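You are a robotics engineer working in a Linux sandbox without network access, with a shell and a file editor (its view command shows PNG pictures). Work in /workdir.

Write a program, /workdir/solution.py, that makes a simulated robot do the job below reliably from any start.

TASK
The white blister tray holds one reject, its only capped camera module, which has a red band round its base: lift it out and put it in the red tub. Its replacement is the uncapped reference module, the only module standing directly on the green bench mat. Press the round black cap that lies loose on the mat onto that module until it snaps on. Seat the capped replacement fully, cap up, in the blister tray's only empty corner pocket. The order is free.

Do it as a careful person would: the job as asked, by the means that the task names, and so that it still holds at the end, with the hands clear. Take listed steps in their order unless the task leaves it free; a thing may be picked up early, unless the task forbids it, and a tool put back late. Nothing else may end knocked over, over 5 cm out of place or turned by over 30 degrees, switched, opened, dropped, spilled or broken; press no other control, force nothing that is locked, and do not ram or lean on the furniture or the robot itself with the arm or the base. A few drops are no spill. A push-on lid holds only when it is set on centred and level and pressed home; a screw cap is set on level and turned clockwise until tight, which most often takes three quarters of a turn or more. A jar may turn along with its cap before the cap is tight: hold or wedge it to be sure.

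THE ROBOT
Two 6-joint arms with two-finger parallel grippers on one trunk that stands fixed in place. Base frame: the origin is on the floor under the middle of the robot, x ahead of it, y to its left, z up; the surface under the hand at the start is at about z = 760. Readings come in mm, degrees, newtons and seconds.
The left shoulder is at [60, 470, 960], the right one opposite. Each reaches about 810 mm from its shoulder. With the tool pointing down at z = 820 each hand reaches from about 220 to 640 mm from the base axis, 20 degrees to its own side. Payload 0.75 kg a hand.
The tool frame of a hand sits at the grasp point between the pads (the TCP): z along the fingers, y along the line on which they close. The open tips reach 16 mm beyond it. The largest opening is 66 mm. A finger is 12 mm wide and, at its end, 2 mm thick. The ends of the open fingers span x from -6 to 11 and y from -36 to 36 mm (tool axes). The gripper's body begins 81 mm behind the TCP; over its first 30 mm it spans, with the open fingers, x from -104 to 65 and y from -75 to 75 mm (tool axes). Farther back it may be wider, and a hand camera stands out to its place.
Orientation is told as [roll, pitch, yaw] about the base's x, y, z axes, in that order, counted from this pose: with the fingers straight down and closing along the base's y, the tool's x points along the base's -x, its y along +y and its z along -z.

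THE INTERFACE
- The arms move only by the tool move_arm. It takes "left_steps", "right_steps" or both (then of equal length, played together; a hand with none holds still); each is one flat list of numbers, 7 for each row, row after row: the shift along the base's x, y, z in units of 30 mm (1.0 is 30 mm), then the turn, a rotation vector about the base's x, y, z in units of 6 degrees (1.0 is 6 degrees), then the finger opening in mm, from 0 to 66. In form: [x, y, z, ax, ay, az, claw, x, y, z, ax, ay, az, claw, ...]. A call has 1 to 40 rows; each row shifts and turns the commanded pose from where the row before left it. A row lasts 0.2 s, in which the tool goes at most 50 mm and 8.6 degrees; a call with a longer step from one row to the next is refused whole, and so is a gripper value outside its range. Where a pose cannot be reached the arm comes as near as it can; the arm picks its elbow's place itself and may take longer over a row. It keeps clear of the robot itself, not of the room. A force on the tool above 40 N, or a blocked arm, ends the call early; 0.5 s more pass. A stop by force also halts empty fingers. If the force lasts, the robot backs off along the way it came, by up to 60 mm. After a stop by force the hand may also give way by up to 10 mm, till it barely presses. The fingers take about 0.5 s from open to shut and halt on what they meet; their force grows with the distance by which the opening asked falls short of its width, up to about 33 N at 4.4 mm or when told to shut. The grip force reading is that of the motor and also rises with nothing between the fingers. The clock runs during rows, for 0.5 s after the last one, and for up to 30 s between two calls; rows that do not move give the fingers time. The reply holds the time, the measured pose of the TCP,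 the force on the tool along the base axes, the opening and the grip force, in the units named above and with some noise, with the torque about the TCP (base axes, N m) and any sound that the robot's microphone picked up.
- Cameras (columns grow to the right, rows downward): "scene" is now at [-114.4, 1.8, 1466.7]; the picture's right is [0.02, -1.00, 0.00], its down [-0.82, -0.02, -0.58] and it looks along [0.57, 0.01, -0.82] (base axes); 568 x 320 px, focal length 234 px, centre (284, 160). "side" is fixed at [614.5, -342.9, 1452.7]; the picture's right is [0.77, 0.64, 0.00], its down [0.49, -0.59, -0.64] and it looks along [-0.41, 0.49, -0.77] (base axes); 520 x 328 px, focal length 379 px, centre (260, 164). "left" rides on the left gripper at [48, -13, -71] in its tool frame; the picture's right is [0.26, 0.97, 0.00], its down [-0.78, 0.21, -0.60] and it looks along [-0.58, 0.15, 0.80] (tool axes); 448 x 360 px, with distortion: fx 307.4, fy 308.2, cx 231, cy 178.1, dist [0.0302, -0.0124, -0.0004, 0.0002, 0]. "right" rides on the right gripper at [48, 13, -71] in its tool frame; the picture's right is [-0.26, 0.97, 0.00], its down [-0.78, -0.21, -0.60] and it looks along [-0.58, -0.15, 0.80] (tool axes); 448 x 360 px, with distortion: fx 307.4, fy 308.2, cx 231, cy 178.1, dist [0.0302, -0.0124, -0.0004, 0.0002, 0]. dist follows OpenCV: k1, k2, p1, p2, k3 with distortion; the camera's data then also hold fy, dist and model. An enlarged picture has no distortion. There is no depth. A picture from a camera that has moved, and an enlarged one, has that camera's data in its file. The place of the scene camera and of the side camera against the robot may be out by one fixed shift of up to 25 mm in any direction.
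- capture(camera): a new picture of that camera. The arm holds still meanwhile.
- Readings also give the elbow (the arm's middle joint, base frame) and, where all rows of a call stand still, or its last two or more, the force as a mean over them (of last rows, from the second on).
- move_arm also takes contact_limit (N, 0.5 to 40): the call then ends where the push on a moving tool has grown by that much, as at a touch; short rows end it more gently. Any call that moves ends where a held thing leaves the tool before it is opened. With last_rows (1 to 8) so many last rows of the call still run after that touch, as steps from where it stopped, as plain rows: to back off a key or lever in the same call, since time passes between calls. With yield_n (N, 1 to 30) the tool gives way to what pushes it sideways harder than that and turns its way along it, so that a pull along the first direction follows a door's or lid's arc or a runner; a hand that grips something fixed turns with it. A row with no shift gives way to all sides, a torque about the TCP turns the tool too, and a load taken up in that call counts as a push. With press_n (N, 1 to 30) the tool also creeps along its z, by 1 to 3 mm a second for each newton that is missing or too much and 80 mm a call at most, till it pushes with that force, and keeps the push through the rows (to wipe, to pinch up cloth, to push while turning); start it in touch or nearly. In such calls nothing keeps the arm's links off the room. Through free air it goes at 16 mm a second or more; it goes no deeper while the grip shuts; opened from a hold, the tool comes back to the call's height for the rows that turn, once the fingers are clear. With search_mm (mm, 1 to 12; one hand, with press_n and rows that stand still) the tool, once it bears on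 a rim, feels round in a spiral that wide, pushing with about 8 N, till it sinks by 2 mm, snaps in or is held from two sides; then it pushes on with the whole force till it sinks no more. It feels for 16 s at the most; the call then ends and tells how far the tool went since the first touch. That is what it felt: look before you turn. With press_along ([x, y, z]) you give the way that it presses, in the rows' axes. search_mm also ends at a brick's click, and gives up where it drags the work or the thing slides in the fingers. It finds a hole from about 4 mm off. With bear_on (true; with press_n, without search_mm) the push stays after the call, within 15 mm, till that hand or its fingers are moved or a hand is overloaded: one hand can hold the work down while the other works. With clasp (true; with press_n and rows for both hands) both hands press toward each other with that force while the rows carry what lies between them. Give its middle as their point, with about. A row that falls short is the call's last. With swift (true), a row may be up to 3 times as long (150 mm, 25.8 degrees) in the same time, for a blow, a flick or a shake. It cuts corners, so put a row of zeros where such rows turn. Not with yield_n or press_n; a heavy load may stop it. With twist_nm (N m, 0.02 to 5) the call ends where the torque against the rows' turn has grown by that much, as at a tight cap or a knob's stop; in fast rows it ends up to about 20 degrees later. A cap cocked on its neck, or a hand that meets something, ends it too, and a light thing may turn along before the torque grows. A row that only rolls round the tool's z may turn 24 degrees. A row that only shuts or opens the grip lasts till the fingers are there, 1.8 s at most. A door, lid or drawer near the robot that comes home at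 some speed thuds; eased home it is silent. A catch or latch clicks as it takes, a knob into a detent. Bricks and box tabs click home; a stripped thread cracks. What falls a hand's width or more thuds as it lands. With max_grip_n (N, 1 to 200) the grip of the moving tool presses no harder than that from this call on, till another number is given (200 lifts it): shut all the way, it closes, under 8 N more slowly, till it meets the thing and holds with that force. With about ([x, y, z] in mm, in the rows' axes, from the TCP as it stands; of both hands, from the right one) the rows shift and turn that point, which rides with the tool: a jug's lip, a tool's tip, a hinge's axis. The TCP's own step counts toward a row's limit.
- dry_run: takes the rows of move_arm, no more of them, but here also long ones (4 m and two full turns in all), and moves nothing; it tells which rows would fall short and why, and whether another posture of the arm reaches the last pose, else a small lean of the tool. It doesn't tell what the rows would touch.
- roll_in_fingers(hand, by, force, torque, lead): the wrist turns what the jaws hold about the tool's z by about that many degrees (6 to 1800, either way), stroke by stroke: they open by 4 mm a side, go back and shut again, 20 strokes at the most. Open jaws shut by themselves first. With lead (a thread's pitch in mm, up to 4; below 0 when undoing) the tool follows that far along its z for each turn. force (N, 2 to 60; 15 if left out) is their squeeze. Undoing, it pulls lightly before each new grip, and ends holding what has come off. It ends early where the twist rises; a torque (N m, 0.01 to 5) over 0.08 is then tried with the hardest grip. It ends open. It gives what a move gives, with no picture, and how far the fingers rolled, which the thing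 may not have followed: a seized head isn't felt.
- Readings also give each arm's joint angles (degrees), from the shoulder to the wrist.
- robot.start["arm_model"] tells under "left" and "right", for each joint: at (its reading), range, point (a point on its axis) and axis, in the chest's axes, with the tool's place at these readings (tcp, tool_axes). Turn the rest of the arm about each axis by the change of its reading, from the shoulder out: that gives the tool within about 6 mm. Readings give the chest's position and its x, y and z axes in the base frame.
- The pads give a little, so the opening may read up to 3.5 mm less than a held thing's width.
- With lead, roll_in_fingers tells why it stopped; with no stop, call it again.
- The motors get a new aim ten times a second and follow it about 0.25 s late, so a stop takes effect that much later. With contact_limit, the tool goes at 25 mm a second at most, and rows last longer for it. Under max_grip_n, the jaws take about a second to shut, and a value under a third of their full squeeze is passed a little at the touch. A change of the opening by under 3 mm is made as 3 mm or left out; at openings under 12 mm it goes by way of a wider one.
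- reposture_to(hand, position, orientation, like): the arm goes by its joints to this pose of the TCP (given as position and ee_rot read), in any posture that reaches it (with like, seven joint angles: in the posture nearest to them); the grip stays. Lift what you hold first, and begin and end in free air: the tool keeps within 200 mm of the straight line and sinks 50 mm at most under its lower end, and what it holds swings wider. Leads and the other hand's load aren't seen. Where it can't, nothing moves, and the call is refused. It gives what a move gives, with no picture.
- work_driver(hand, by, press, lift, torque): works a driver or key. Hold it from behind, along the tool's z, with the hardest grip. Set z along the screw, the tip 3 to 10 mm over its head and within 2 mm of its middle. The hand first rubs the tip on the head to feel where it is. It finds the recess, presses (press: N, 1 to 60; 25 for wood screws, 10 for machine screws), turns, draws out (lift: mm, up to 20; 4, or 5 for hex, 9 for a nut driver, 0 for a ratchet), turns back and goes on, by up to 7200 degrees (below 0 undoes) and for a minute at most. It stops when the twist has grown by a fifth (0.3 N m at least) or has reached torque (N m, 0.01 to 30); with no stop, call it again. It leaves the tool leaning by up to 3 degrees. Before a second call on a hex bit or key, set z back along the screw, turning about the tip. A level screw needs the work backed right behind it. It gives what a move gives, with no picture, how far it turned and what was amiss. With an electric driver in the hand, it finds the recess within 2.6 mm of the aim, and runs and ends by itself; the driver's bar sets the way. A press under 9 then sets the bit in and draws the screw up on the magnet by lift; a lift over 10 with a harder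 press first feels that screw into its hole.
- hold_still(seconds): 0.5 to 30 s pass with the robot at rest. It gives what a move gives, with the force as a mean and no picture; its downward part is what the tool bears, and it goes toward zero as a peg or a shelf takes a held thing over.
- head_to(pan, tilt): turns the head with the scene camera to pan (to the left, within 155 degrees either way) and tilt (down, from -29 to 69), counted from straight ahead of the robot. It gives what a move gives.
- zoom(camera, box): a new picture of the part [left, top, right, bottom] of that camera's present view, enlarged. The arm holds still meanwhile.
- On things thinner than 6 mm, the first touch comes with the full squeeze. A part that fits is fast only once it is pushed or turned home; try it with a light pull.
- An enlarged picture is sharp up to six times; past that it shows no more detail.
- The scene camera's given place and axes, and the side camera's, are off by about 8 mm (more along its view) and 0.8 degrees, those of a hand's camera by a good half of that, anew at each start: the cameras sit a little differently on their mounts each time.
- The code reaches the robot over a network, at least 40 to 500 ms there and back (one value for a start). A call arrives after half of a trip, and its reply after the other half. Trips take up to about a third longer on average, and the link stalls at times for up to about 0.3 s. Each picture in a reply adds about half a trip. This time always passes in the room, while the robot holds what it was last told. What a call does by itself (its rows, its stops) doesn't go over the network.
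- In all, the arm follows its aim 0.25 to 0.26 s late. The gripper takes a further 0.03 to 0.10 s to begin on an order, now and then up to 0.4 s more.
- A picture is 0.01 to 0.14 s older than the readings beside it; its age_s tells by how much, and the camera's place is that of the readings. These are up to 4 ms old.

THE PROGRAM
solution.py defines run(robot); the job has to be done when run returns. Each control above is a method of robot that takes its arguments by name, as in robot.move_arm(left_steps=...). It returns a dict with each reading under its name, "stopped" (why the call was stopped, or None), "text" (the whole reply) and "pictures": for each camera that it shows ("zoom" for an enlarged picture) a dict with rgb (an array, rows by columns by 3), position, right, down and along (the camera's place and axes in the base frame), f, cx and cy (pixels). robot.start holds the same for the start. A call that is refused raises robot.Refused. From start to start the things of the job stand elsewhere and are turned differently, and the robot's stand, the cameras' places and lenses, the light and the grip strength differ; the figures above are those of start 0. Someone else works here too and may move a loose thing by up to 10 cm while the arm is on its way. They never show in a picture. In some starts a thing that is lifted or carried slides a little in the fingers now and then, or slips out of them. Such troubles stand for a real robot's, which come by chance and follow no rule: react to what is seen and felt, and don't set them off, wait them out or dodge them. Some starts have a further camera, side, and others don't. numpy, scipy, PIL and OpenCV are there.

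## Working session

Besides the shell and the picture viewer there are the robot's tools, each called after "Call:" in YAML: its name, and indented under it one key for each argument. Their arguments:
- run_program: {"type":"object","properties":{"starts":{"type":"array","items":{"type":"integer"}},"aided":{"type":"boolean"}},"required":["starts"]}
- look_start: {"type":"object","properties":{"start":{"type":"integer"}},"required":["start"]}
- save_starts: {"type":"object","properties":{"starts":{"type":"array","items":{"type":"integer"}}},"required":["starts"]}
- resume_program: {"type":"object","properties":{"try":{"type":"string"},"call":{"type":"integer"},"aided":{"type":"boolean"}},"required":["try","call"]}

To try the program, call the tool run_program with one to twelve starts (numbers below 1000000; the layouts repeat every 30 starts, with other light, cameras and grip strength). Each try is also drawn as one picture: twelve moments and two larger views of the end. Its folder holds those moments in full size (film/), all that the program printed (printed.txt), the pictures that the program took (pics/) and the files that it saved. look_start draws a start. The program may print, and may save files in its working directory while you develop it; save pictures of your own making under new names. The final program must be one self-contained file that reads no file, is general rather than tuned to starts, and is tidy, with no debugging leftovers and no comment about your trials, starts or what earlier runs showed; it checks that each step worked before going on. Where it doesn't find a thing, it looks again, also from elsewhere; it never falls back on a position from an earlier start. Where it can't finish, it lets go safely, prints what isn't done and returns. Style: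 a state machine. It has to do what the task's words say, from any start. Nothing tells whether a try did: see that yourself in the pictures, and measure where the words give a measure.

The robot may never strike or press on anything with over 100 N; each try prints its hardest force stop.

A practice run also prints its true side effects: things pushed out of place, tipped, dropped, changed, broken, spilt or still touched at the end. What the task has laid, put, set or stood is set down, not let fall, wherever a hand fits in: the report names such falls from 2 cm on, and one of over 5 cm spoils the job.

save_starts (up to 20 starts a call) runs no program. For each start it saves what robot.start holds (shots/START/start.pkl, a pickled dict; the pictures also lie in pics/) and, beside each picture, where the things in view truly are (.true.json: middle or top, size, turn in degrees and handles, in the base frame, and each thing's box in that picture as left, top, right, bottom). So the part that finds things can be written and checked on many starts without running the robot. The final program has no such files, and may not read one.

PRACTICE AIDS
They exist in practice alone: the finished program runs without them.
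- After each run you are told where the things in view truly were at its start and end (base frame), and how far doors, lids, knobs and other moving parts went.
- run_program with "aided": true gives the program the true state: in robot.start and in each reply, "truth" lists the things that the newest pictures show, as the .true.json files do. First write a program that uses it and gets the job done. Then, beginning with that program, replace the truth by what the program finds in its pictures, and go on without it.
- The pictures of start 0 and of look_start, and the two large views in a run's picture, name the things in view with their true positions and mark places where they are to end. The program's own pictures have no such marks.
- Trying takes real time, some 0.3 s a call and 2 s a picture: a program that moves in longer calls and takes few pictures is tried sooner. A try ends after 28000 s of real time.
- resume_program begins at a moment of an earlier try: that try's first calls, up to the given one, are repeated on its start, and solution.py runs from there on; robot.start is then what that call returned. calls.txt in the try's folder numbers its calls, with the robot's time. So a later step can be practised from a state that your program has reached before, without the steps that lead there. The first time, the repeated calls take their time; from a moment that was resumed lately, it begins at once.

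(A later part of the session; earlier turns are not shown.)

View /workdir/tmp/a.png

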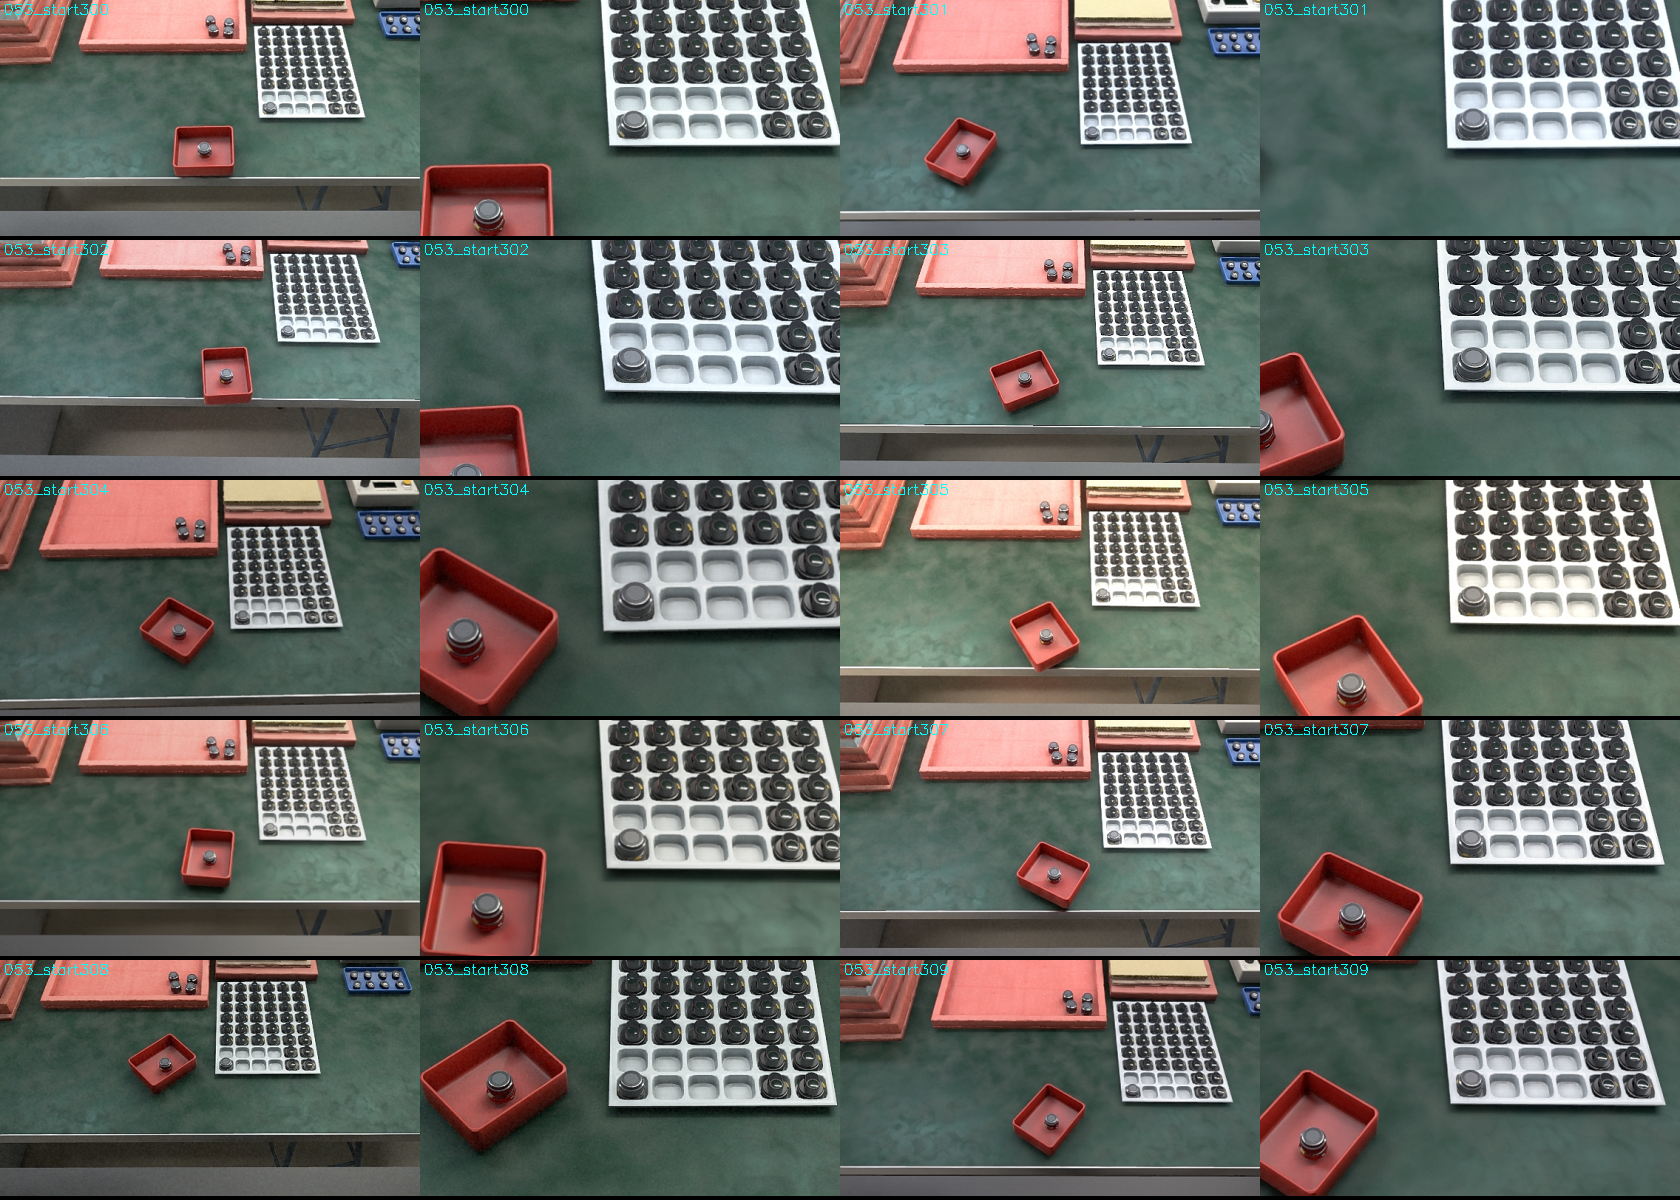

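View /workdir/runs/053_start304/film.png

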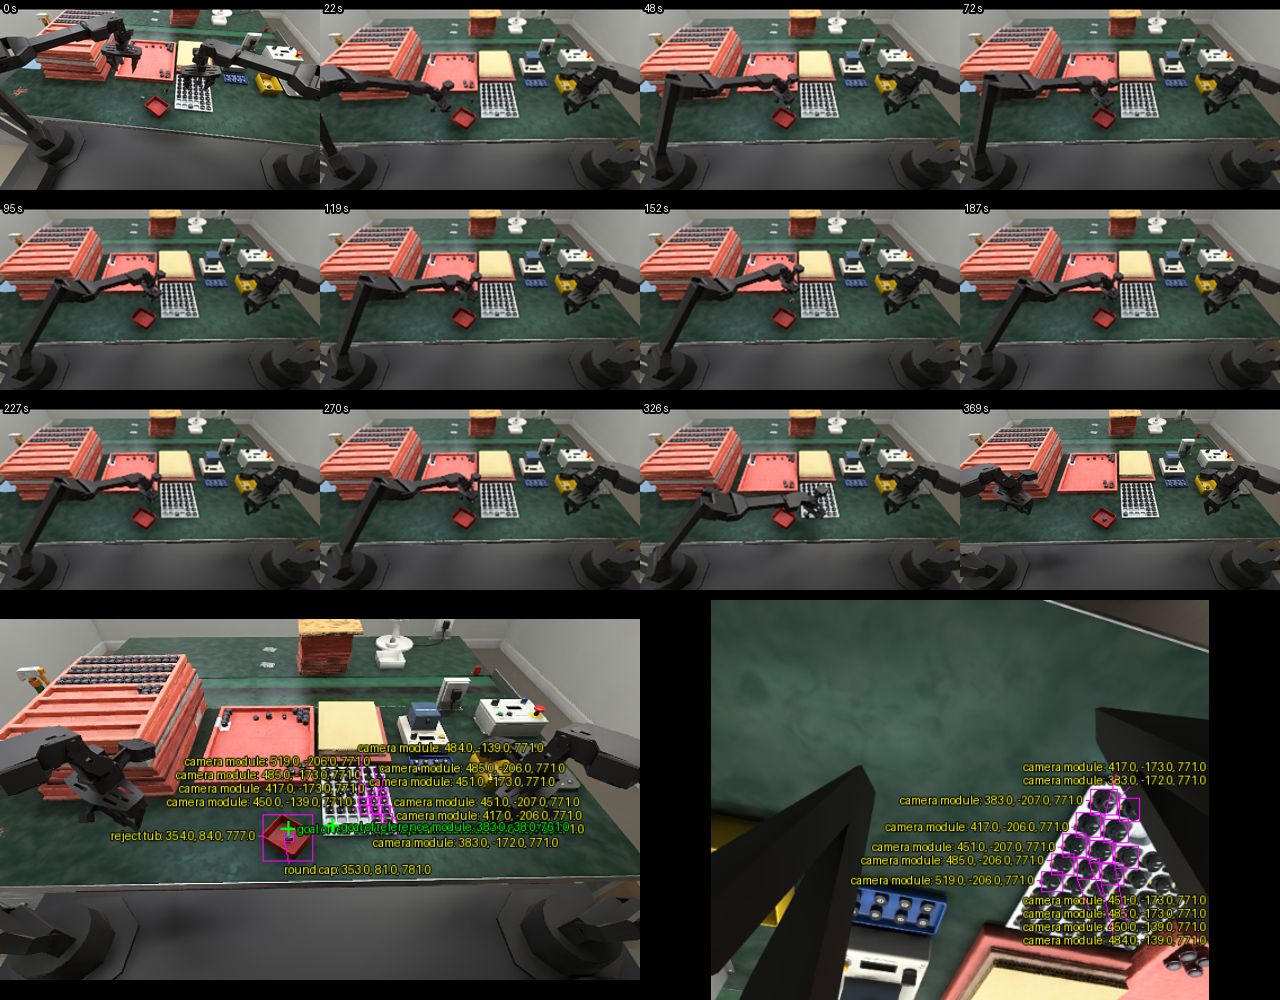

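Call:
run_program:
  starts: [310,311,312,313,314,315,316,317,318,319]
  aided: false

```text
start 310: the program ran to its end; ended at 151 s after 150 calls; force stops 0; side effects: none; picture: runs/054_start310/film.png
truly, at the start (base frame, mm): red-banded reject module middle [382.0, -103.0, 771.0], turned -90.0 degrees; reject tub middle [335.0, 94.0, 777.0], turned -175.0 degrees; reference module middle [469.0, 133.0, 770.0], turned -152.0 degrees; fourth end pocket top [382.0, -36.0, 761.0], turned 90.0 degrees; round cap middle [382.0, -103.0, 778.0], turned -90.0 degrees; camera module middle [382.0, -170.0, 771.0], turned 90.0 degrees; camera module middle [416.0, -171.0, 771.0], turned 88.0 degrees; camera module middle [381.0, -205.0, 771.0], turned 89.0 degrees; camera module middle [416.0, -204.0, 771.0], turned 85.0 degrees; camera module middle [450.0, -171.0, 771.0], turned 93.0 degrees; camera module middle [449.0, -137.0, 771.0], turned 98.0 degrees; camera module middle [450.0, -205.0, 771.0], turned 97.0 degrees; camera module middle [450.0, -104.0, 771.0], turned 88.0 degrees; camera module middle [484.0, -171.0, 771.0], turned 90.0 degrees; camera module middle [483.0, -137.0, 771.0], turned 98.0 degrees; camera module middle [483.0, -204.0, 771.0], turned 86.0 degrees
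truly, at the end (base frame, mm): red-banded reject module middle [277.0, 18.0, 774.0], turned -72.0 degrees; reject tub middle [279.0, 22.0, 777.0], turned -174.0 degrees; reference module middle [383.0, -38.0, 771.0], turned -170.0 degrees; fourth end pocket top [382.0, -36.0, 761.0], turned 90.0 degrees; camera module middle [382.0, -205.0, 771.0], turned 89.0 degrees; camera module middle [416.0, -205.0, 771.0], turned 85.0 degrees; camera module middle [382.0, -171.0, 771.0], turned 90.0 degrees; camera module middle [450.0, -205.0, 771.0], turned 97.0 degrees; camera module middle [416.0, -171.0, 771.0], turned 88.0 degrees; camera module middle [450.0, -171.0, 771.0], turned 93.0 degrees; camera module middle [484.0, -204.0, 771.0], turned 86.0 degrees; camera module middle [484.0, -171.0, 771.0], turned 90.0 degrees; camera module middle [449.0, -137.0, 771.0], turned 98.0 degrees; camera module middle [517.0, -205.0, 771.0], turned 91.0 degrees; camera module middle [483.0, -137.0, 771.0], turned 98.0 degrees; camera module middle [517.0, -171.0, 771.0], turned 95.0 degrees
The job is done.

start 311: the program ran to its end; ended at 175 s after 146 calls; force stops 0; side effects: none; picture: runs/054_start311/film.png
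truly, at the start (base frame, mm): red-banded reject module middle [382.0, -103.0, 771.0], turned -90.0 degrees; reject tub middle [368.0, 49.0, 777.0], turned 84.0 degrees; reference module middle [297.0, 163.0, 770.0], turned 65.0 degrees; fourth end pocket top [382.0, -36.0, 761.0], turned 90.0 degrees; round cap middle [382.0, -103.0, 778.0], turned -90.0 degrees; camera module middle [382.0, -170.0, 771.0], turned 90.0 degrees; camera module middle [416.0, -171.0, 771.0], turned 88.0 degrees; camera module middle [381.0, -205.0, 771.0], turned 89.0 degrees; camera module middle [450.0, -104.0, 771.0], turned 88.0 degrees; camera module middle [449.0, -137.0, 771.0], turned 98.0 degrees; camera module middle [450.0, -70.0, 771.0], turned 90.0 degrees; camera module middle [416.0, -204.0, 771.0], turned 85.0 degrees; camera module middle [450.0, -171.0, 771.0], turned 93.0 degrees; camera module middle [449.0, -36.0, 771.0], turned 91.0 degrees; camera module middle [483.0, -104.0, 771.0], turned 95.0 degrees; camera module middle [483.0, -137.0, 771.0], turned 98.0 degrees
truly, at the end (base frame, mm): red-banded reject module middle [367.0, 46.0, 774.0], turned -74.0 degrees; reject tub middle [368.0, 49.0, 777.0], turned 84.0 degrees; reference module middle [384.0, -38.0, 771.0], turned 40.0 degrees; fourth end pocket top [383.0, -37.0, 761.0], turned 90.0 degrees; camera module middle [382.0, -206.0, 771.0], turned 89.0 degrees; camera module middle [417.0, -206.0, 771.0], turned 86.0 degrees; camera module middle [382.0, -172.0, 771.0], turned 90.0 degrees; camera module middle [451.0, -206.0, 771.0], turned 97.0 degrees; camera module middle [417.0, -172.0, 771.0], turned 88.0 degrees; camera module middle [451.0, -172.0, 771.0], turned 93.0 degrees; camera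 module middle [484.0, -205.0, 771.0], turned 86.0 degrees; camera module middle [484.0, -172.0, 771.0], turned 90.0 degrees; camera module middle [450.0, -138.0, 771.0], turned 98.0 degrees; camera module middle [518.0, -205.0, 771.0], turned 91.0 degrees; camera module middle [484.0, -138.0, 771.0], turned 98.0 degrees; camera module middle [518.0, -172.0, 771.0], turned 95.0 degrees
The job is done.

start 312: the program ran to its end; ended at 320 s after 249 calls; force stops 0; side effects: none; picture: runs/054_start312/film.png
truly, at the start (base frame, mm): red-banded reject module middle [382.0, -203.0, 771.0], turned -90.0 degrees; reject tub middle [307.0, 25.0, 777.0], turned -52.0 degrees; reference module middle [498.0, 50.0, 770.0], turned 11.0 degrees; fourth end pocket top [382.0, -136.0, 761.0], turned 90.0 degrees; round cap middle [420.0, 80.0, 766.0], turned -90.0 degrees; round cap middle [382.0, -203.0, 778.0], turned -90.0 degrees; camera module middle [449.0, -136.0, 771.0], turned 91.0 degrees; camera module middle [382.0, -270.0, 771.0], turned 90.0 degrees; camera module middle [450.0, -170.0, 771.0], turned 90.0 degrees; camera module middle [450.0, -204.0, 771.0], turned 88.0 degrees; camera module middle [416.0, -271.0, 771.0], turned 88.0 degrees; camera module middle [381.0, -305.0, 771.0], turned 89.0 degrees; camera module middle [483.0, -136.0, 771.0], turned 89.0 degrees; camera module middle [449.0, -237.0, 771.0], turned 98.0 degrees; camera module middle [484.0, -169.0, 771.0], turned 90.0 degrees; camera module middle [483.0, -204.0, 771.0], turned 95.0 degrees
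truly, at the end (base frame, mm): red-banded reject module middle [321.0, 106.0, 774.0], turned -63.0 degrees; reject tub middle [323.0, 109.0, 777.0], turned -50.0 degrees; reference module middle [385.0, -132.0, 771.0], turned 8.0 degrees; fourth end pocket top [383.0, -134.0, 761.0], turned 90.0 degrees; camera module middle [382.0, -302.0, 771.0], turned 88.0 degrees; camera module middle [382.0, -268.0, 771.0], turned 89.0 degrees; camera module middle [416.0, -302.0, 771.0], turned 85.0 degrees; camera module middle [416.0, -269.0, 771.0], turned 87.0 degrees; camera module middle [450.0, -303.0, 771.0], turned 96.0 degrees; camera module middle [450.0, -269.0, 771.0], turned 93.0 degrees; camera module middle [450.0, -235.0, 771.0], turned 98.0 degrees; camera module middle [484.0, -303.0, 771.0], turned 85.0 degrees; camera module middle [484.0, -269.0, 771.0], turned 89.0 degrees; round cap middle [321.0, 106.0, 781.0], turned -64.0 degrees; camera module middle [450.0, -202.0, 771.0], turned 88.0 degrees; round cap middle [385.0, -132.0, 778.0], turned -90.0 degrees
PICK_UP: the capped module is not seen in the right hand
RECOVER: the right arm was stopped: stopped in row 1 (right hand): the held thing left the tool; the commanded pose is now the measured one
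The job is done.

start 313: the program ran to its end; ended at 165 s after 152 calls; force stops 0; side effects: none; picture: runs/054_start313/film.png
truly, at the start (base frame, mm): red-banded reject module middle [382.0, -3.0, 771.0], turned -90.0 degrees; reject tub middle [307.0, 215.0, 777.0], turned -131.0 degrees; reference module middle [474.0, 231.0, 770.0], turned 85.0 degrees; fourth end pocket top [382.0, 64.0, 761.0], turned 90.0 degrees; round cap middle [382.0, -3.0, 778.0], turned -90.0 degrees; camera module middle [382.0, -70.0, 771.0], turned 90.0 degrees; camera module middle [416.0, -71.0, 771.0], turned 88.0 degrees; camera module middle [381.0, -105.0, 771.0], turned 89.0 degrees; camera module middle [450.0, -4.0, 771.0], turned 88.0 degrees; camera module middle [449.0, -37.0, 771.0], turned 98.0 degrees; camera module middle [450.0, 30.0, 771.0], turned 90.0 degrees; camera module middle [416.0, -104.0, 771.0], turned 85.0 degrees; camera module middle [450.0, -71.0, 771.0], turned 93.0 degrees; camera module middle [449.0, 64.0, 771.0], turned 91.0 degrees; camera module middle [483.0, -4.0, 771.0], turned 95.0 degrees; camera module middle [450.0, -105.0, 771.0], turned 97.0 degrees
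truly, at the end (base frame, mm): red-banded reject module middle [308.0, 212.0, 774.0], turned -88.0 degrees; reject tub middle [307.0, 215.0, 777.0], turned -131.0 degrees; reference module middle [384.0, 62.0, 771.0], turned 64.0 degrees; fourth end pocket top [383.0, 63.0, 761.0], turned 90.0 degrees; round cap middle [308.0, 212.0, 781.0], turned -88.0 degrees; camera module middle [383.0, -106.0, 771.0], turned 89.0 degrees; camera module middle [417.0, -106.0, 771.0], turned 86.0 degrees; round cap middle [384.0, 62.0, 778.0], turned -112.0 degrees; camera module middle [383.0, -72.0, 771.0], turned 90.0 degrees; camera module middle [451.0, -106.0, 771.0], turned 97.0 degrees; camera module middle [417.0, -72.0, 771.0], turned 88.0 degrees; round cap middle [592.0, -466.0, 770.0], turned -90.0 degrees; camera module middle [485.0, -105.0, 771.0], turned 86.0 degrees; cap tub middle [600.0, -485.0, 785.0], turned -90.0 degrees; round cap middle [594.0, -500.0, 770.0], turned -90.0 degrees; camera module middle [450.0, 63.0, 771.0], turned 91.0 degrees
The job is done.

start 314: the program ran to its end; ended at 219 s after 191 calls; force stops 0; side effects: none; picture: runs/054_start314/film.png
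truly, at the start (base frame, mm): red-banded reject module middle [432.0, -203.0, 771.0], turned -90.0 degrees; reject tub middle [340.0, 25.0, 777.0], turned 97.0 degrees; reference module middle [399.0, 130.0, 770.0], turned 165.0 degrees; fourth end pocket top [432.0, -136.0, 761.0], turned 90.0 degrees; round cap middle [470.0, 80.0, 766.0], turned -90.0 degrees; round cap middle [432.0, -203.0, 778.0], turned -90.0 degrees; camera module middle [432.0, -270.0, 771.0], turned 90.0 degrees; camera module middle [499.0, -136.0, 771.0], turned 91.0 degrees; camera module middle [500.0, -170.0, 771.0], turned 90.0 degrees; camera module middle [500.0, -204.0, 771.0], turned 88.0 degrees; camera module middle [466.0, -271.0, 771.0], turned 88.0 degrees; camera module middle [499.0, -237.0, 771.0], turned 98.0 degrees; camera module middle [431.0, -304.0, 771.0], turned 89.0 degrees; camera module middle [533.0, -136.0, 771.0], turned 89.0 degrees; camera module middle [534.0, -169.0, 771.0], turned 90.0 degrees; camera module middle [533.0, -204.0, 771.0], turned 95.0 degrees
truly, at the end (base frame, mm): red-banded reject module middle [341.0, 25.0, 774.0], turned -53.0 degrees; reject tub middle [340.0, 25.0, 777.0], turned 97.0 degrees; reference module middle [434.0, -133.0, 771.0], turned 151.0 degrees; fourth end pocket top [434.0, -134.0, 761.0], turned 90.0 degrees; camera module middle [432.0, -303.0, 771.0], turned 88.0 degrees; camera module middle [432.0, -269.0, 771.0], turned 90.0 degrees; camera module middle [466.0, -303.0, 771.0], turned 85.0 degrees; camera module middle [467.0, -269.0, 771.0], turned 87.0 degrees; camera module middle [500.0, -304.0, 771.0], turned 96.0 degrees; camera module middle [500.0, -270.0, 771.0], turned 93.0 degrees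; camera module middle [500.0, -236.0, 771.0], turned 98.0 degrees; camera module middle [534.0, -303.0, 771.0], turned 85.0 degrees; round cap middle [434.0, -133.0, 778.0], turned -94.0 degrees; camera module middle [534.0, -270.0, 771.0], turned 89.0 degrees; camera module middle [501.0, -202.0, 771.0], turned 88.0 degrees; camera module middle [534.0, -236.0, 771.0], turned 97.0 degrees
The job is done.

start 315: the program ran to its end; ended at 240 s after 211 calls; force stops 0; side effects: none; picture: runs/054_start315/film.png
truly, at the start (base frame, mm): red-banded reject module middle [382.0, -203.0, 771.0], turned -90.0 degrees; reject tub middle [322.0, 69.0, 777.0], turned -77.0 degrees; reference module middle [466.0, -35.0, 770.0], turned 21.0 degrees; fourth end pocket top [382.0, -136.0, 761.0], turned 90.0 degrees; round cap middle [382.0, -203.0, 778.0], turned -90.0 degrees; round cap middle [420.0, 80.0, 766.0], turned -90.0 degrees; camera module middle [382.0, -270.0, 771.0], turned 90.0 degrees; camera module middle [450.0, -204.0, 771.0], turned 88.0 degrees; camera module middle [416.0, -271.0, 771.0], turned 88.0 degrees; camera module middle [450.0, -170.0, 771.0], turned 90.0 degrees; camera module middle [449.0, -237.0, 771.0], turned 98.0 degrees; camera module middle [449.0, -136.0, 771.0], turned 91.0 degrees; camera module middle [381.0, -305.0, 771.0], turned 89.0 degrees; camera module middle [450.0, -271.0, 771.0], turned 93.0 degrees; camera module middle [416.0, -304.0, 771.0], turned 85.0 degrees; camera module middle [483.0, -204.0, 771.0], turned 95.0 degrees
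truly, at the end (base frame, mm): red-banded reject module middle [325.0, 70.0, 774.0], turned -54.0 degrees; reject tub middle [322.0, 69.0, 777.0], turned -77.0 degrees; reference module middle [387.0, -131.0, 771.0], turned 21.0 degrees; fourth end pocket top [386.0, -132.0, 761.0], turned 89.0 degrees; camera module middle [383.0, -301.0, 771.0], turned 88.0 degrees; camera module middle [383.0, -266.0, 771.0], turned 89.0 degrees; camera module middle [417.0, -301.0, 771.0], turned 85.0 degrees; camera module middle [418.0, -267.0, 771.0], turned 87.0 degrees; camera module middle [451.0, -302.0, 771.0], turned 96.0 degrees; camera module middle [451.0, -268.0, 771.0], turned 92.0 degrees; camera module middle [485.0, -302.0, 771.0], turned 85.0 degrees; camera module middle [451.0, -234.0, 771.0], turned 97.0 degrees; camera module middle [485.0, -268.0, 771.0], turned 89.0 degrees; camera module middle [452.0, -201.0, 771.0], turned 87.0 degrees; camera module middle [485.0, -235.0, 771.0], turned 97.0 degrees; round cap middle [387.0, -131.0, 778.0], turned -149.0 degrees
The job is done.

start 316: the program ran to its end; ended at 171 s after 168 calls; force stops 0; side effects: none; picture: runs/054_start316/film.png
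truly, at the start (base frame, mm): red-banded reject module middle [432.0, -153.0, 771.0], turned -90.0 degrees; reject tub middle [328.0, -34.0, 777.0], turned -15.0 degrees; reference module middle [493.0, 40.0, 770.0], turned -90.0 degrees; fourth end pocket top [432.0, -86.0, 761.0], turned 90.0 degrees; round cap middle [470.0, 130.0, 766.0], turned -90.0 degrees; round cap middle [432.0, -153.0, 778.0], turned -90.0 degrees; camera module middle [432.0, -220.0, 771.0], turned 90.0 degrees; camera module middle [431.0, -255.0, 771.0], turned 89.0 degrees; camera module middle [466.0, -221.0, 771.0], turned 88.0 degrees; camera module middle [466.0, -254.0, 771.0], turned 85.0 degrees; camera module middle [499.0, -187.0, 771.0], turned 98.0 degrees; camera module middle [500.0, -154.0, 771.0], turned 88.0 degrees; camera module middle [500.0, -221.0, 771.0], turned 93.0 degrees; camera module middle [500.0, -120.0, 771.0], turned 90.0 degrees; camera module middle [500.0, -255.0, 771.0], turned 97.0 degrees; camera module middle [499.0, -86.0, 771.0], turned 91.0 degrees
truly, at the end (base frame, mm): red-banded reject module middle [331.0, -34.0, 774.0], turned -64.0 degrees; reject tub middle [328.0, -34.0, 777.0], turned -15.0 degrees; reference module middle [434.0, -84.0, 771.0], turned -91.0 degrees; fourth end pocket top [433.0, -85.0, 761.0], turned 90.0 degrees; camera module middle [432.0, -253.0, 771.0], turned 89.0 degrees; camera module middle [432.0, -219.0, 771.0], turned 90.0 degrees; camera module middle [466.0, -253.0, 771.0], turned 85.0 degrees; camera module middle [466.0, -220.0, 771.0], turned 88.0 degrees; camera module middle [500.0, -254.0, 771.0], turned 96.0 degrees; camera module middle [500.0, -220.0, 771.0], turned 93.0 degrees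; camera module middle [534.0, -253.0, 771.0], turned 86.0 degrees; camera module middle [500.0, -186.0, 771.0], turned 98.0 degrees; camera module middle [534.0, -220.0, 771.0], turned 89.0 degrees; camera module middle [500.0, -153.0, 771.0], turned 88.0 degrees; round cap middle [434.0, -84.0, 778.0], turned -93.0 degrees; camera module middle [567.0, -254.0, 771.0], turned 91.0 degrees
The job is done.

start 317: the program ran to its end; ended at 222 s after 203 calls; force stops 0; side effects: none; picture: runs/054_start317/film.png
truly, at the start (base frame, mm): red-banded reject module middle [382.0, -203.0, 771.0], turned -90.0 degrees; reject tub middle [289.0, -5.0, 777.0], turned -111.0 degrees; reference module middle [432.0, -56.0, 770.0], turned 175.0 degrees; fourth end pocket top [382.0, -136.0, 761.0], turned 90.0 degrees; round cap middle [420.0, 80.0, 766.0], turned -90.0 degrees; round cap middle [382.0, -203.0, 778.0], turned -90.0 degrees; camera module middle [382.0, -270.0, 771.0], turned 90.0 degrees; camera module middle [381.0, -305.0, 771.0], turned 89.0 degrees; camera module middle [416.0, -271.0, 771.0], turned 88.0 degrees; camera module middle [416.0, -304.0, 771.0], turned 85.0 degrees; camera module middle [450.0, -271.0, 771.0], turned 93.0 degrees; camera module middle [449.0, -237.0, 771.0], turned 98.0 degrees; camera module middle [450.0, -305.0, 771.0], turned 97.0 degrees; camera module middle [450.0, -204.0, 771.0], turned 88.0 degrees; camera module middle [450.0, -170.0, 771.0], turned 90.0 degrees; camera module middle [484.0, -271.0, 771.0], turned 90.0 degrees
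truly, at the end (base frame, mm): red-banded reject module middle [289.0, -6.0, 774.0], turned -73.0 degrees; reject tub middle [289.0, -5.0, 777.0], turned -111.0 degrees; reference module middle [386.0, -132.0, 771.0], turned -179.0 degrees; fourth end pocket top [384.0, -133.0, 761.0], turned 89.0 degrees; camera module middle [382.0, -302.0, 771.0], turned 88.0 degrees; camera module middle [383.0, -268.0, 771.0], turned 89.0 degrees; camera module middle [417.0, -302.0, 771.0], turned 85.0 degrees; camera module middle [417.0, -268.0, 771.0], turned 87.0 degrees; camera module middle [450.0, -303.0, 771.0], turned 96.0 degrees; camera module middle [451.0, -269.0, 771.0], turned 93.0 degrees; camera module middle [484.0, -303.0, 771.0], turned 85.0 degrees; camera module middle [451.0, -235.0, 771.0], turned 98.0 degrees; camera module middle [485.0, -269.0, 771.0], turned 89.0 degrees; camera module middle [451.0, -202.0, 771.0], turned 88.0 degrees; round cap middle [386.0, -132.0, 778.0], turned -89.0 degrees; camera module middle [484.0, -235.0, 771.0], turned 97.0 degrees
PICK_UP: the right arm was stopped: stopped in row 7 (right hand): the held thing left the tool; the commanded pose is now the measured one
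The job is done.

start 318: the program ran to its end; ended at 312 s after 233 calls; force stops 0; side effects: none; picture: runs/054_start318/film.png
truly, at the start (base frame, mm): red-banded reject module middle [482.0, -153.0, 771.0], turned -90.0 degrees; reject tub middle [381.0, -7.0, 777.0], turned -80.0 degrees; reference module middle [500.0, 189.0, 770.0], turned 164.0 degrees; fourth end pocket top [482.0, -86.0, 761.0], turned 90.0 degrees; round cap middle [482.0, -153.0, 778.0], turned -90.0 degrees; round cap middle [520.0, 130.0, 766.0], turned -90.0 degrees; camera module middle [482.0, -220.0, 771.0], turned 90.0 degrees; camera module middle [481.0, -254.0, 771.0], turned 89.0 degrees; camera module middle [516.0, -221.0, 771.0], turned 88.0 degrees; camera module middle [516.0, -254.0, 771.0], turned 85.0 degrees; camera module middle [550.0, -154.0, 771.0], turned 88.0 degrees; camera module middle [550.0, -120.0, 771.0], turned 90.0 degrees; camera module middle [549.0, -187.0, 771.0], turned 98.0 degrees; camera module middle [549.0, -86.0, 771.0], turned 91.0 degrees; camera module middle [550.0, -221.0, 771.0], turned 93.0 degrees; camera module middle [550.0, -255.0, 771.0], turned 97.0 degrees
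truly, at the end (base frame, mm): red-banded reject module middle [385.0, -10.0, 774.0], turned -60.0 degrees; reject tub middle [381.0, -7.0, 777.0], turned -80.0 degrees; reference module middle [484.0, -84.0, 771.0], turned 104.0 degrees; fourth end pocket top [483.0, -85.0, 761.0], turned 90.0 degrees; camera module middle [482.0, -253.0, 771.0], turned 89.0 degrees; camera module middle [482.0, -219.0, 771.0], turned 90.0 degrees; camera module middle [516.0, -253.0, 771.0], turned 85.0 degrees; camera module middle [517.0, -220.0, 771.0], turned 88.0 degrees; camera module middle [550.0, -254.0, 771.0], turned 96.0 degrees; camera module middle [550.0, -220.0, 771.0], turned 93.0 degrees; camera module middle [584.0, -253.0, 771.0], turned 86.0 degrees; camera module middle [550.0, -186.0, 771.0], turned 98.0 degrees; camera module middle [584.0, -220.0, 771.0], turned 89.0 degrees; round cap middle [484.0, -83.0, 778.0], turned -136.0 degrees; camera module middle [551.0, -153.0, 771.0], turned 88.0 degrees; camera module middle [584.0, -186.0, 771.0], turned 97.0 degrees
PRESS_CAP: the cap was not heard to snap on
PICK_UP: the cap is fast on the module
The job is done.

start 319: the program ran to its end; ended at 154 s after 150 calls; force stops 0; side effects: none; picture: runs/054_start319/film.png
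truly, at the start (base frame, mm): red-banded reject module middle [382.0, -103.0, 771.0], turned -90.0 degrees; reject tub middle [427.0, 72.0, 777.0], turned 34.0 degrees; reference module middle [483.0, 211.0, 770.0], turned 153.0 degrees; fourth end pocket top [382.0, -36.0, 761.0], turned 90.0 degrees; round cap middle [382.0, -103.0, 778.0], turned -90.0 degrees; round cap middle [420.0, 180.0, 766.0], turned -90.0 degrees; camera module middle [382.0, -170.0, 771.0], turned 90.0 degrees; camera module middle [416.0, -171.0, 771.0], turned 88.0 degrees; camera module middle [450.0, -104.0, 771.0], turned 88.0 degrees; camera module middle [450.0, -70.0, 771.0], turned 90.0 degrees; camera module middle [449.0, -137.0, 771.0], turned 98.0 degrees; camera module middle [381.0, -205.0, 771.0], turned 89.0 degrees; camera module middle [449.0, -36.0, 771.0], turned 91.0 degrees; camera module middle [450.0, -171.0, 771.0], turned 93.0 degrees; camera module middle [416.0, -204.0, 771.0], turned 85.0 degrees; camera module middle [483.0, -104.0, 771.0], turned 95.0 degrees
truly, at the end (base frame, mm): red-banded reject module middle [428.0, 67.0, 774.0], turned -110.0 degrees; reject tub middle [427.0, 72.0, 777.0], turned 34.0 degrees; reference module middle [383.0, -38.0, 771.0], turned 128.0 degrees; fourth end pocket top [382.0, -36.0, 761.0], turned 90.0 degrees; camera module middle [382.0, -205.0, 771.0], turned 89.0 degrees; camera module middle [416.0, -205.0, 771.0], turned 85.0 degrees; camera module middle [382.0, -171.0, 771.0], turned 90.0 degrees; camera module middle [450.0, -205.0, 771.0], turned 97.0 degrees; camera module middle [416.0, -171.0, 771.0], turned 88.0 degrees; camera module middle [450.0, -171.0, 771.0], turned 93.0 degrees; camera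 module middle [484.0, -205.0, 771.0], turned 86.0 degrees; camera module middle [484.0, -171.0, 771.0], turned 90.0 degrees; camera module middle [449.0, -137.0, 771.0], turned 98.0 degrees; camera module middle [517.0, -205.0, 771.0], turned 91.0 degrees; camera module middle [483.0, -137.0, 771.0], turned 98.0 degrees; camera module middle [517.0, -171.0, 771.0], turned 95.0 degrees
The job is done.
```

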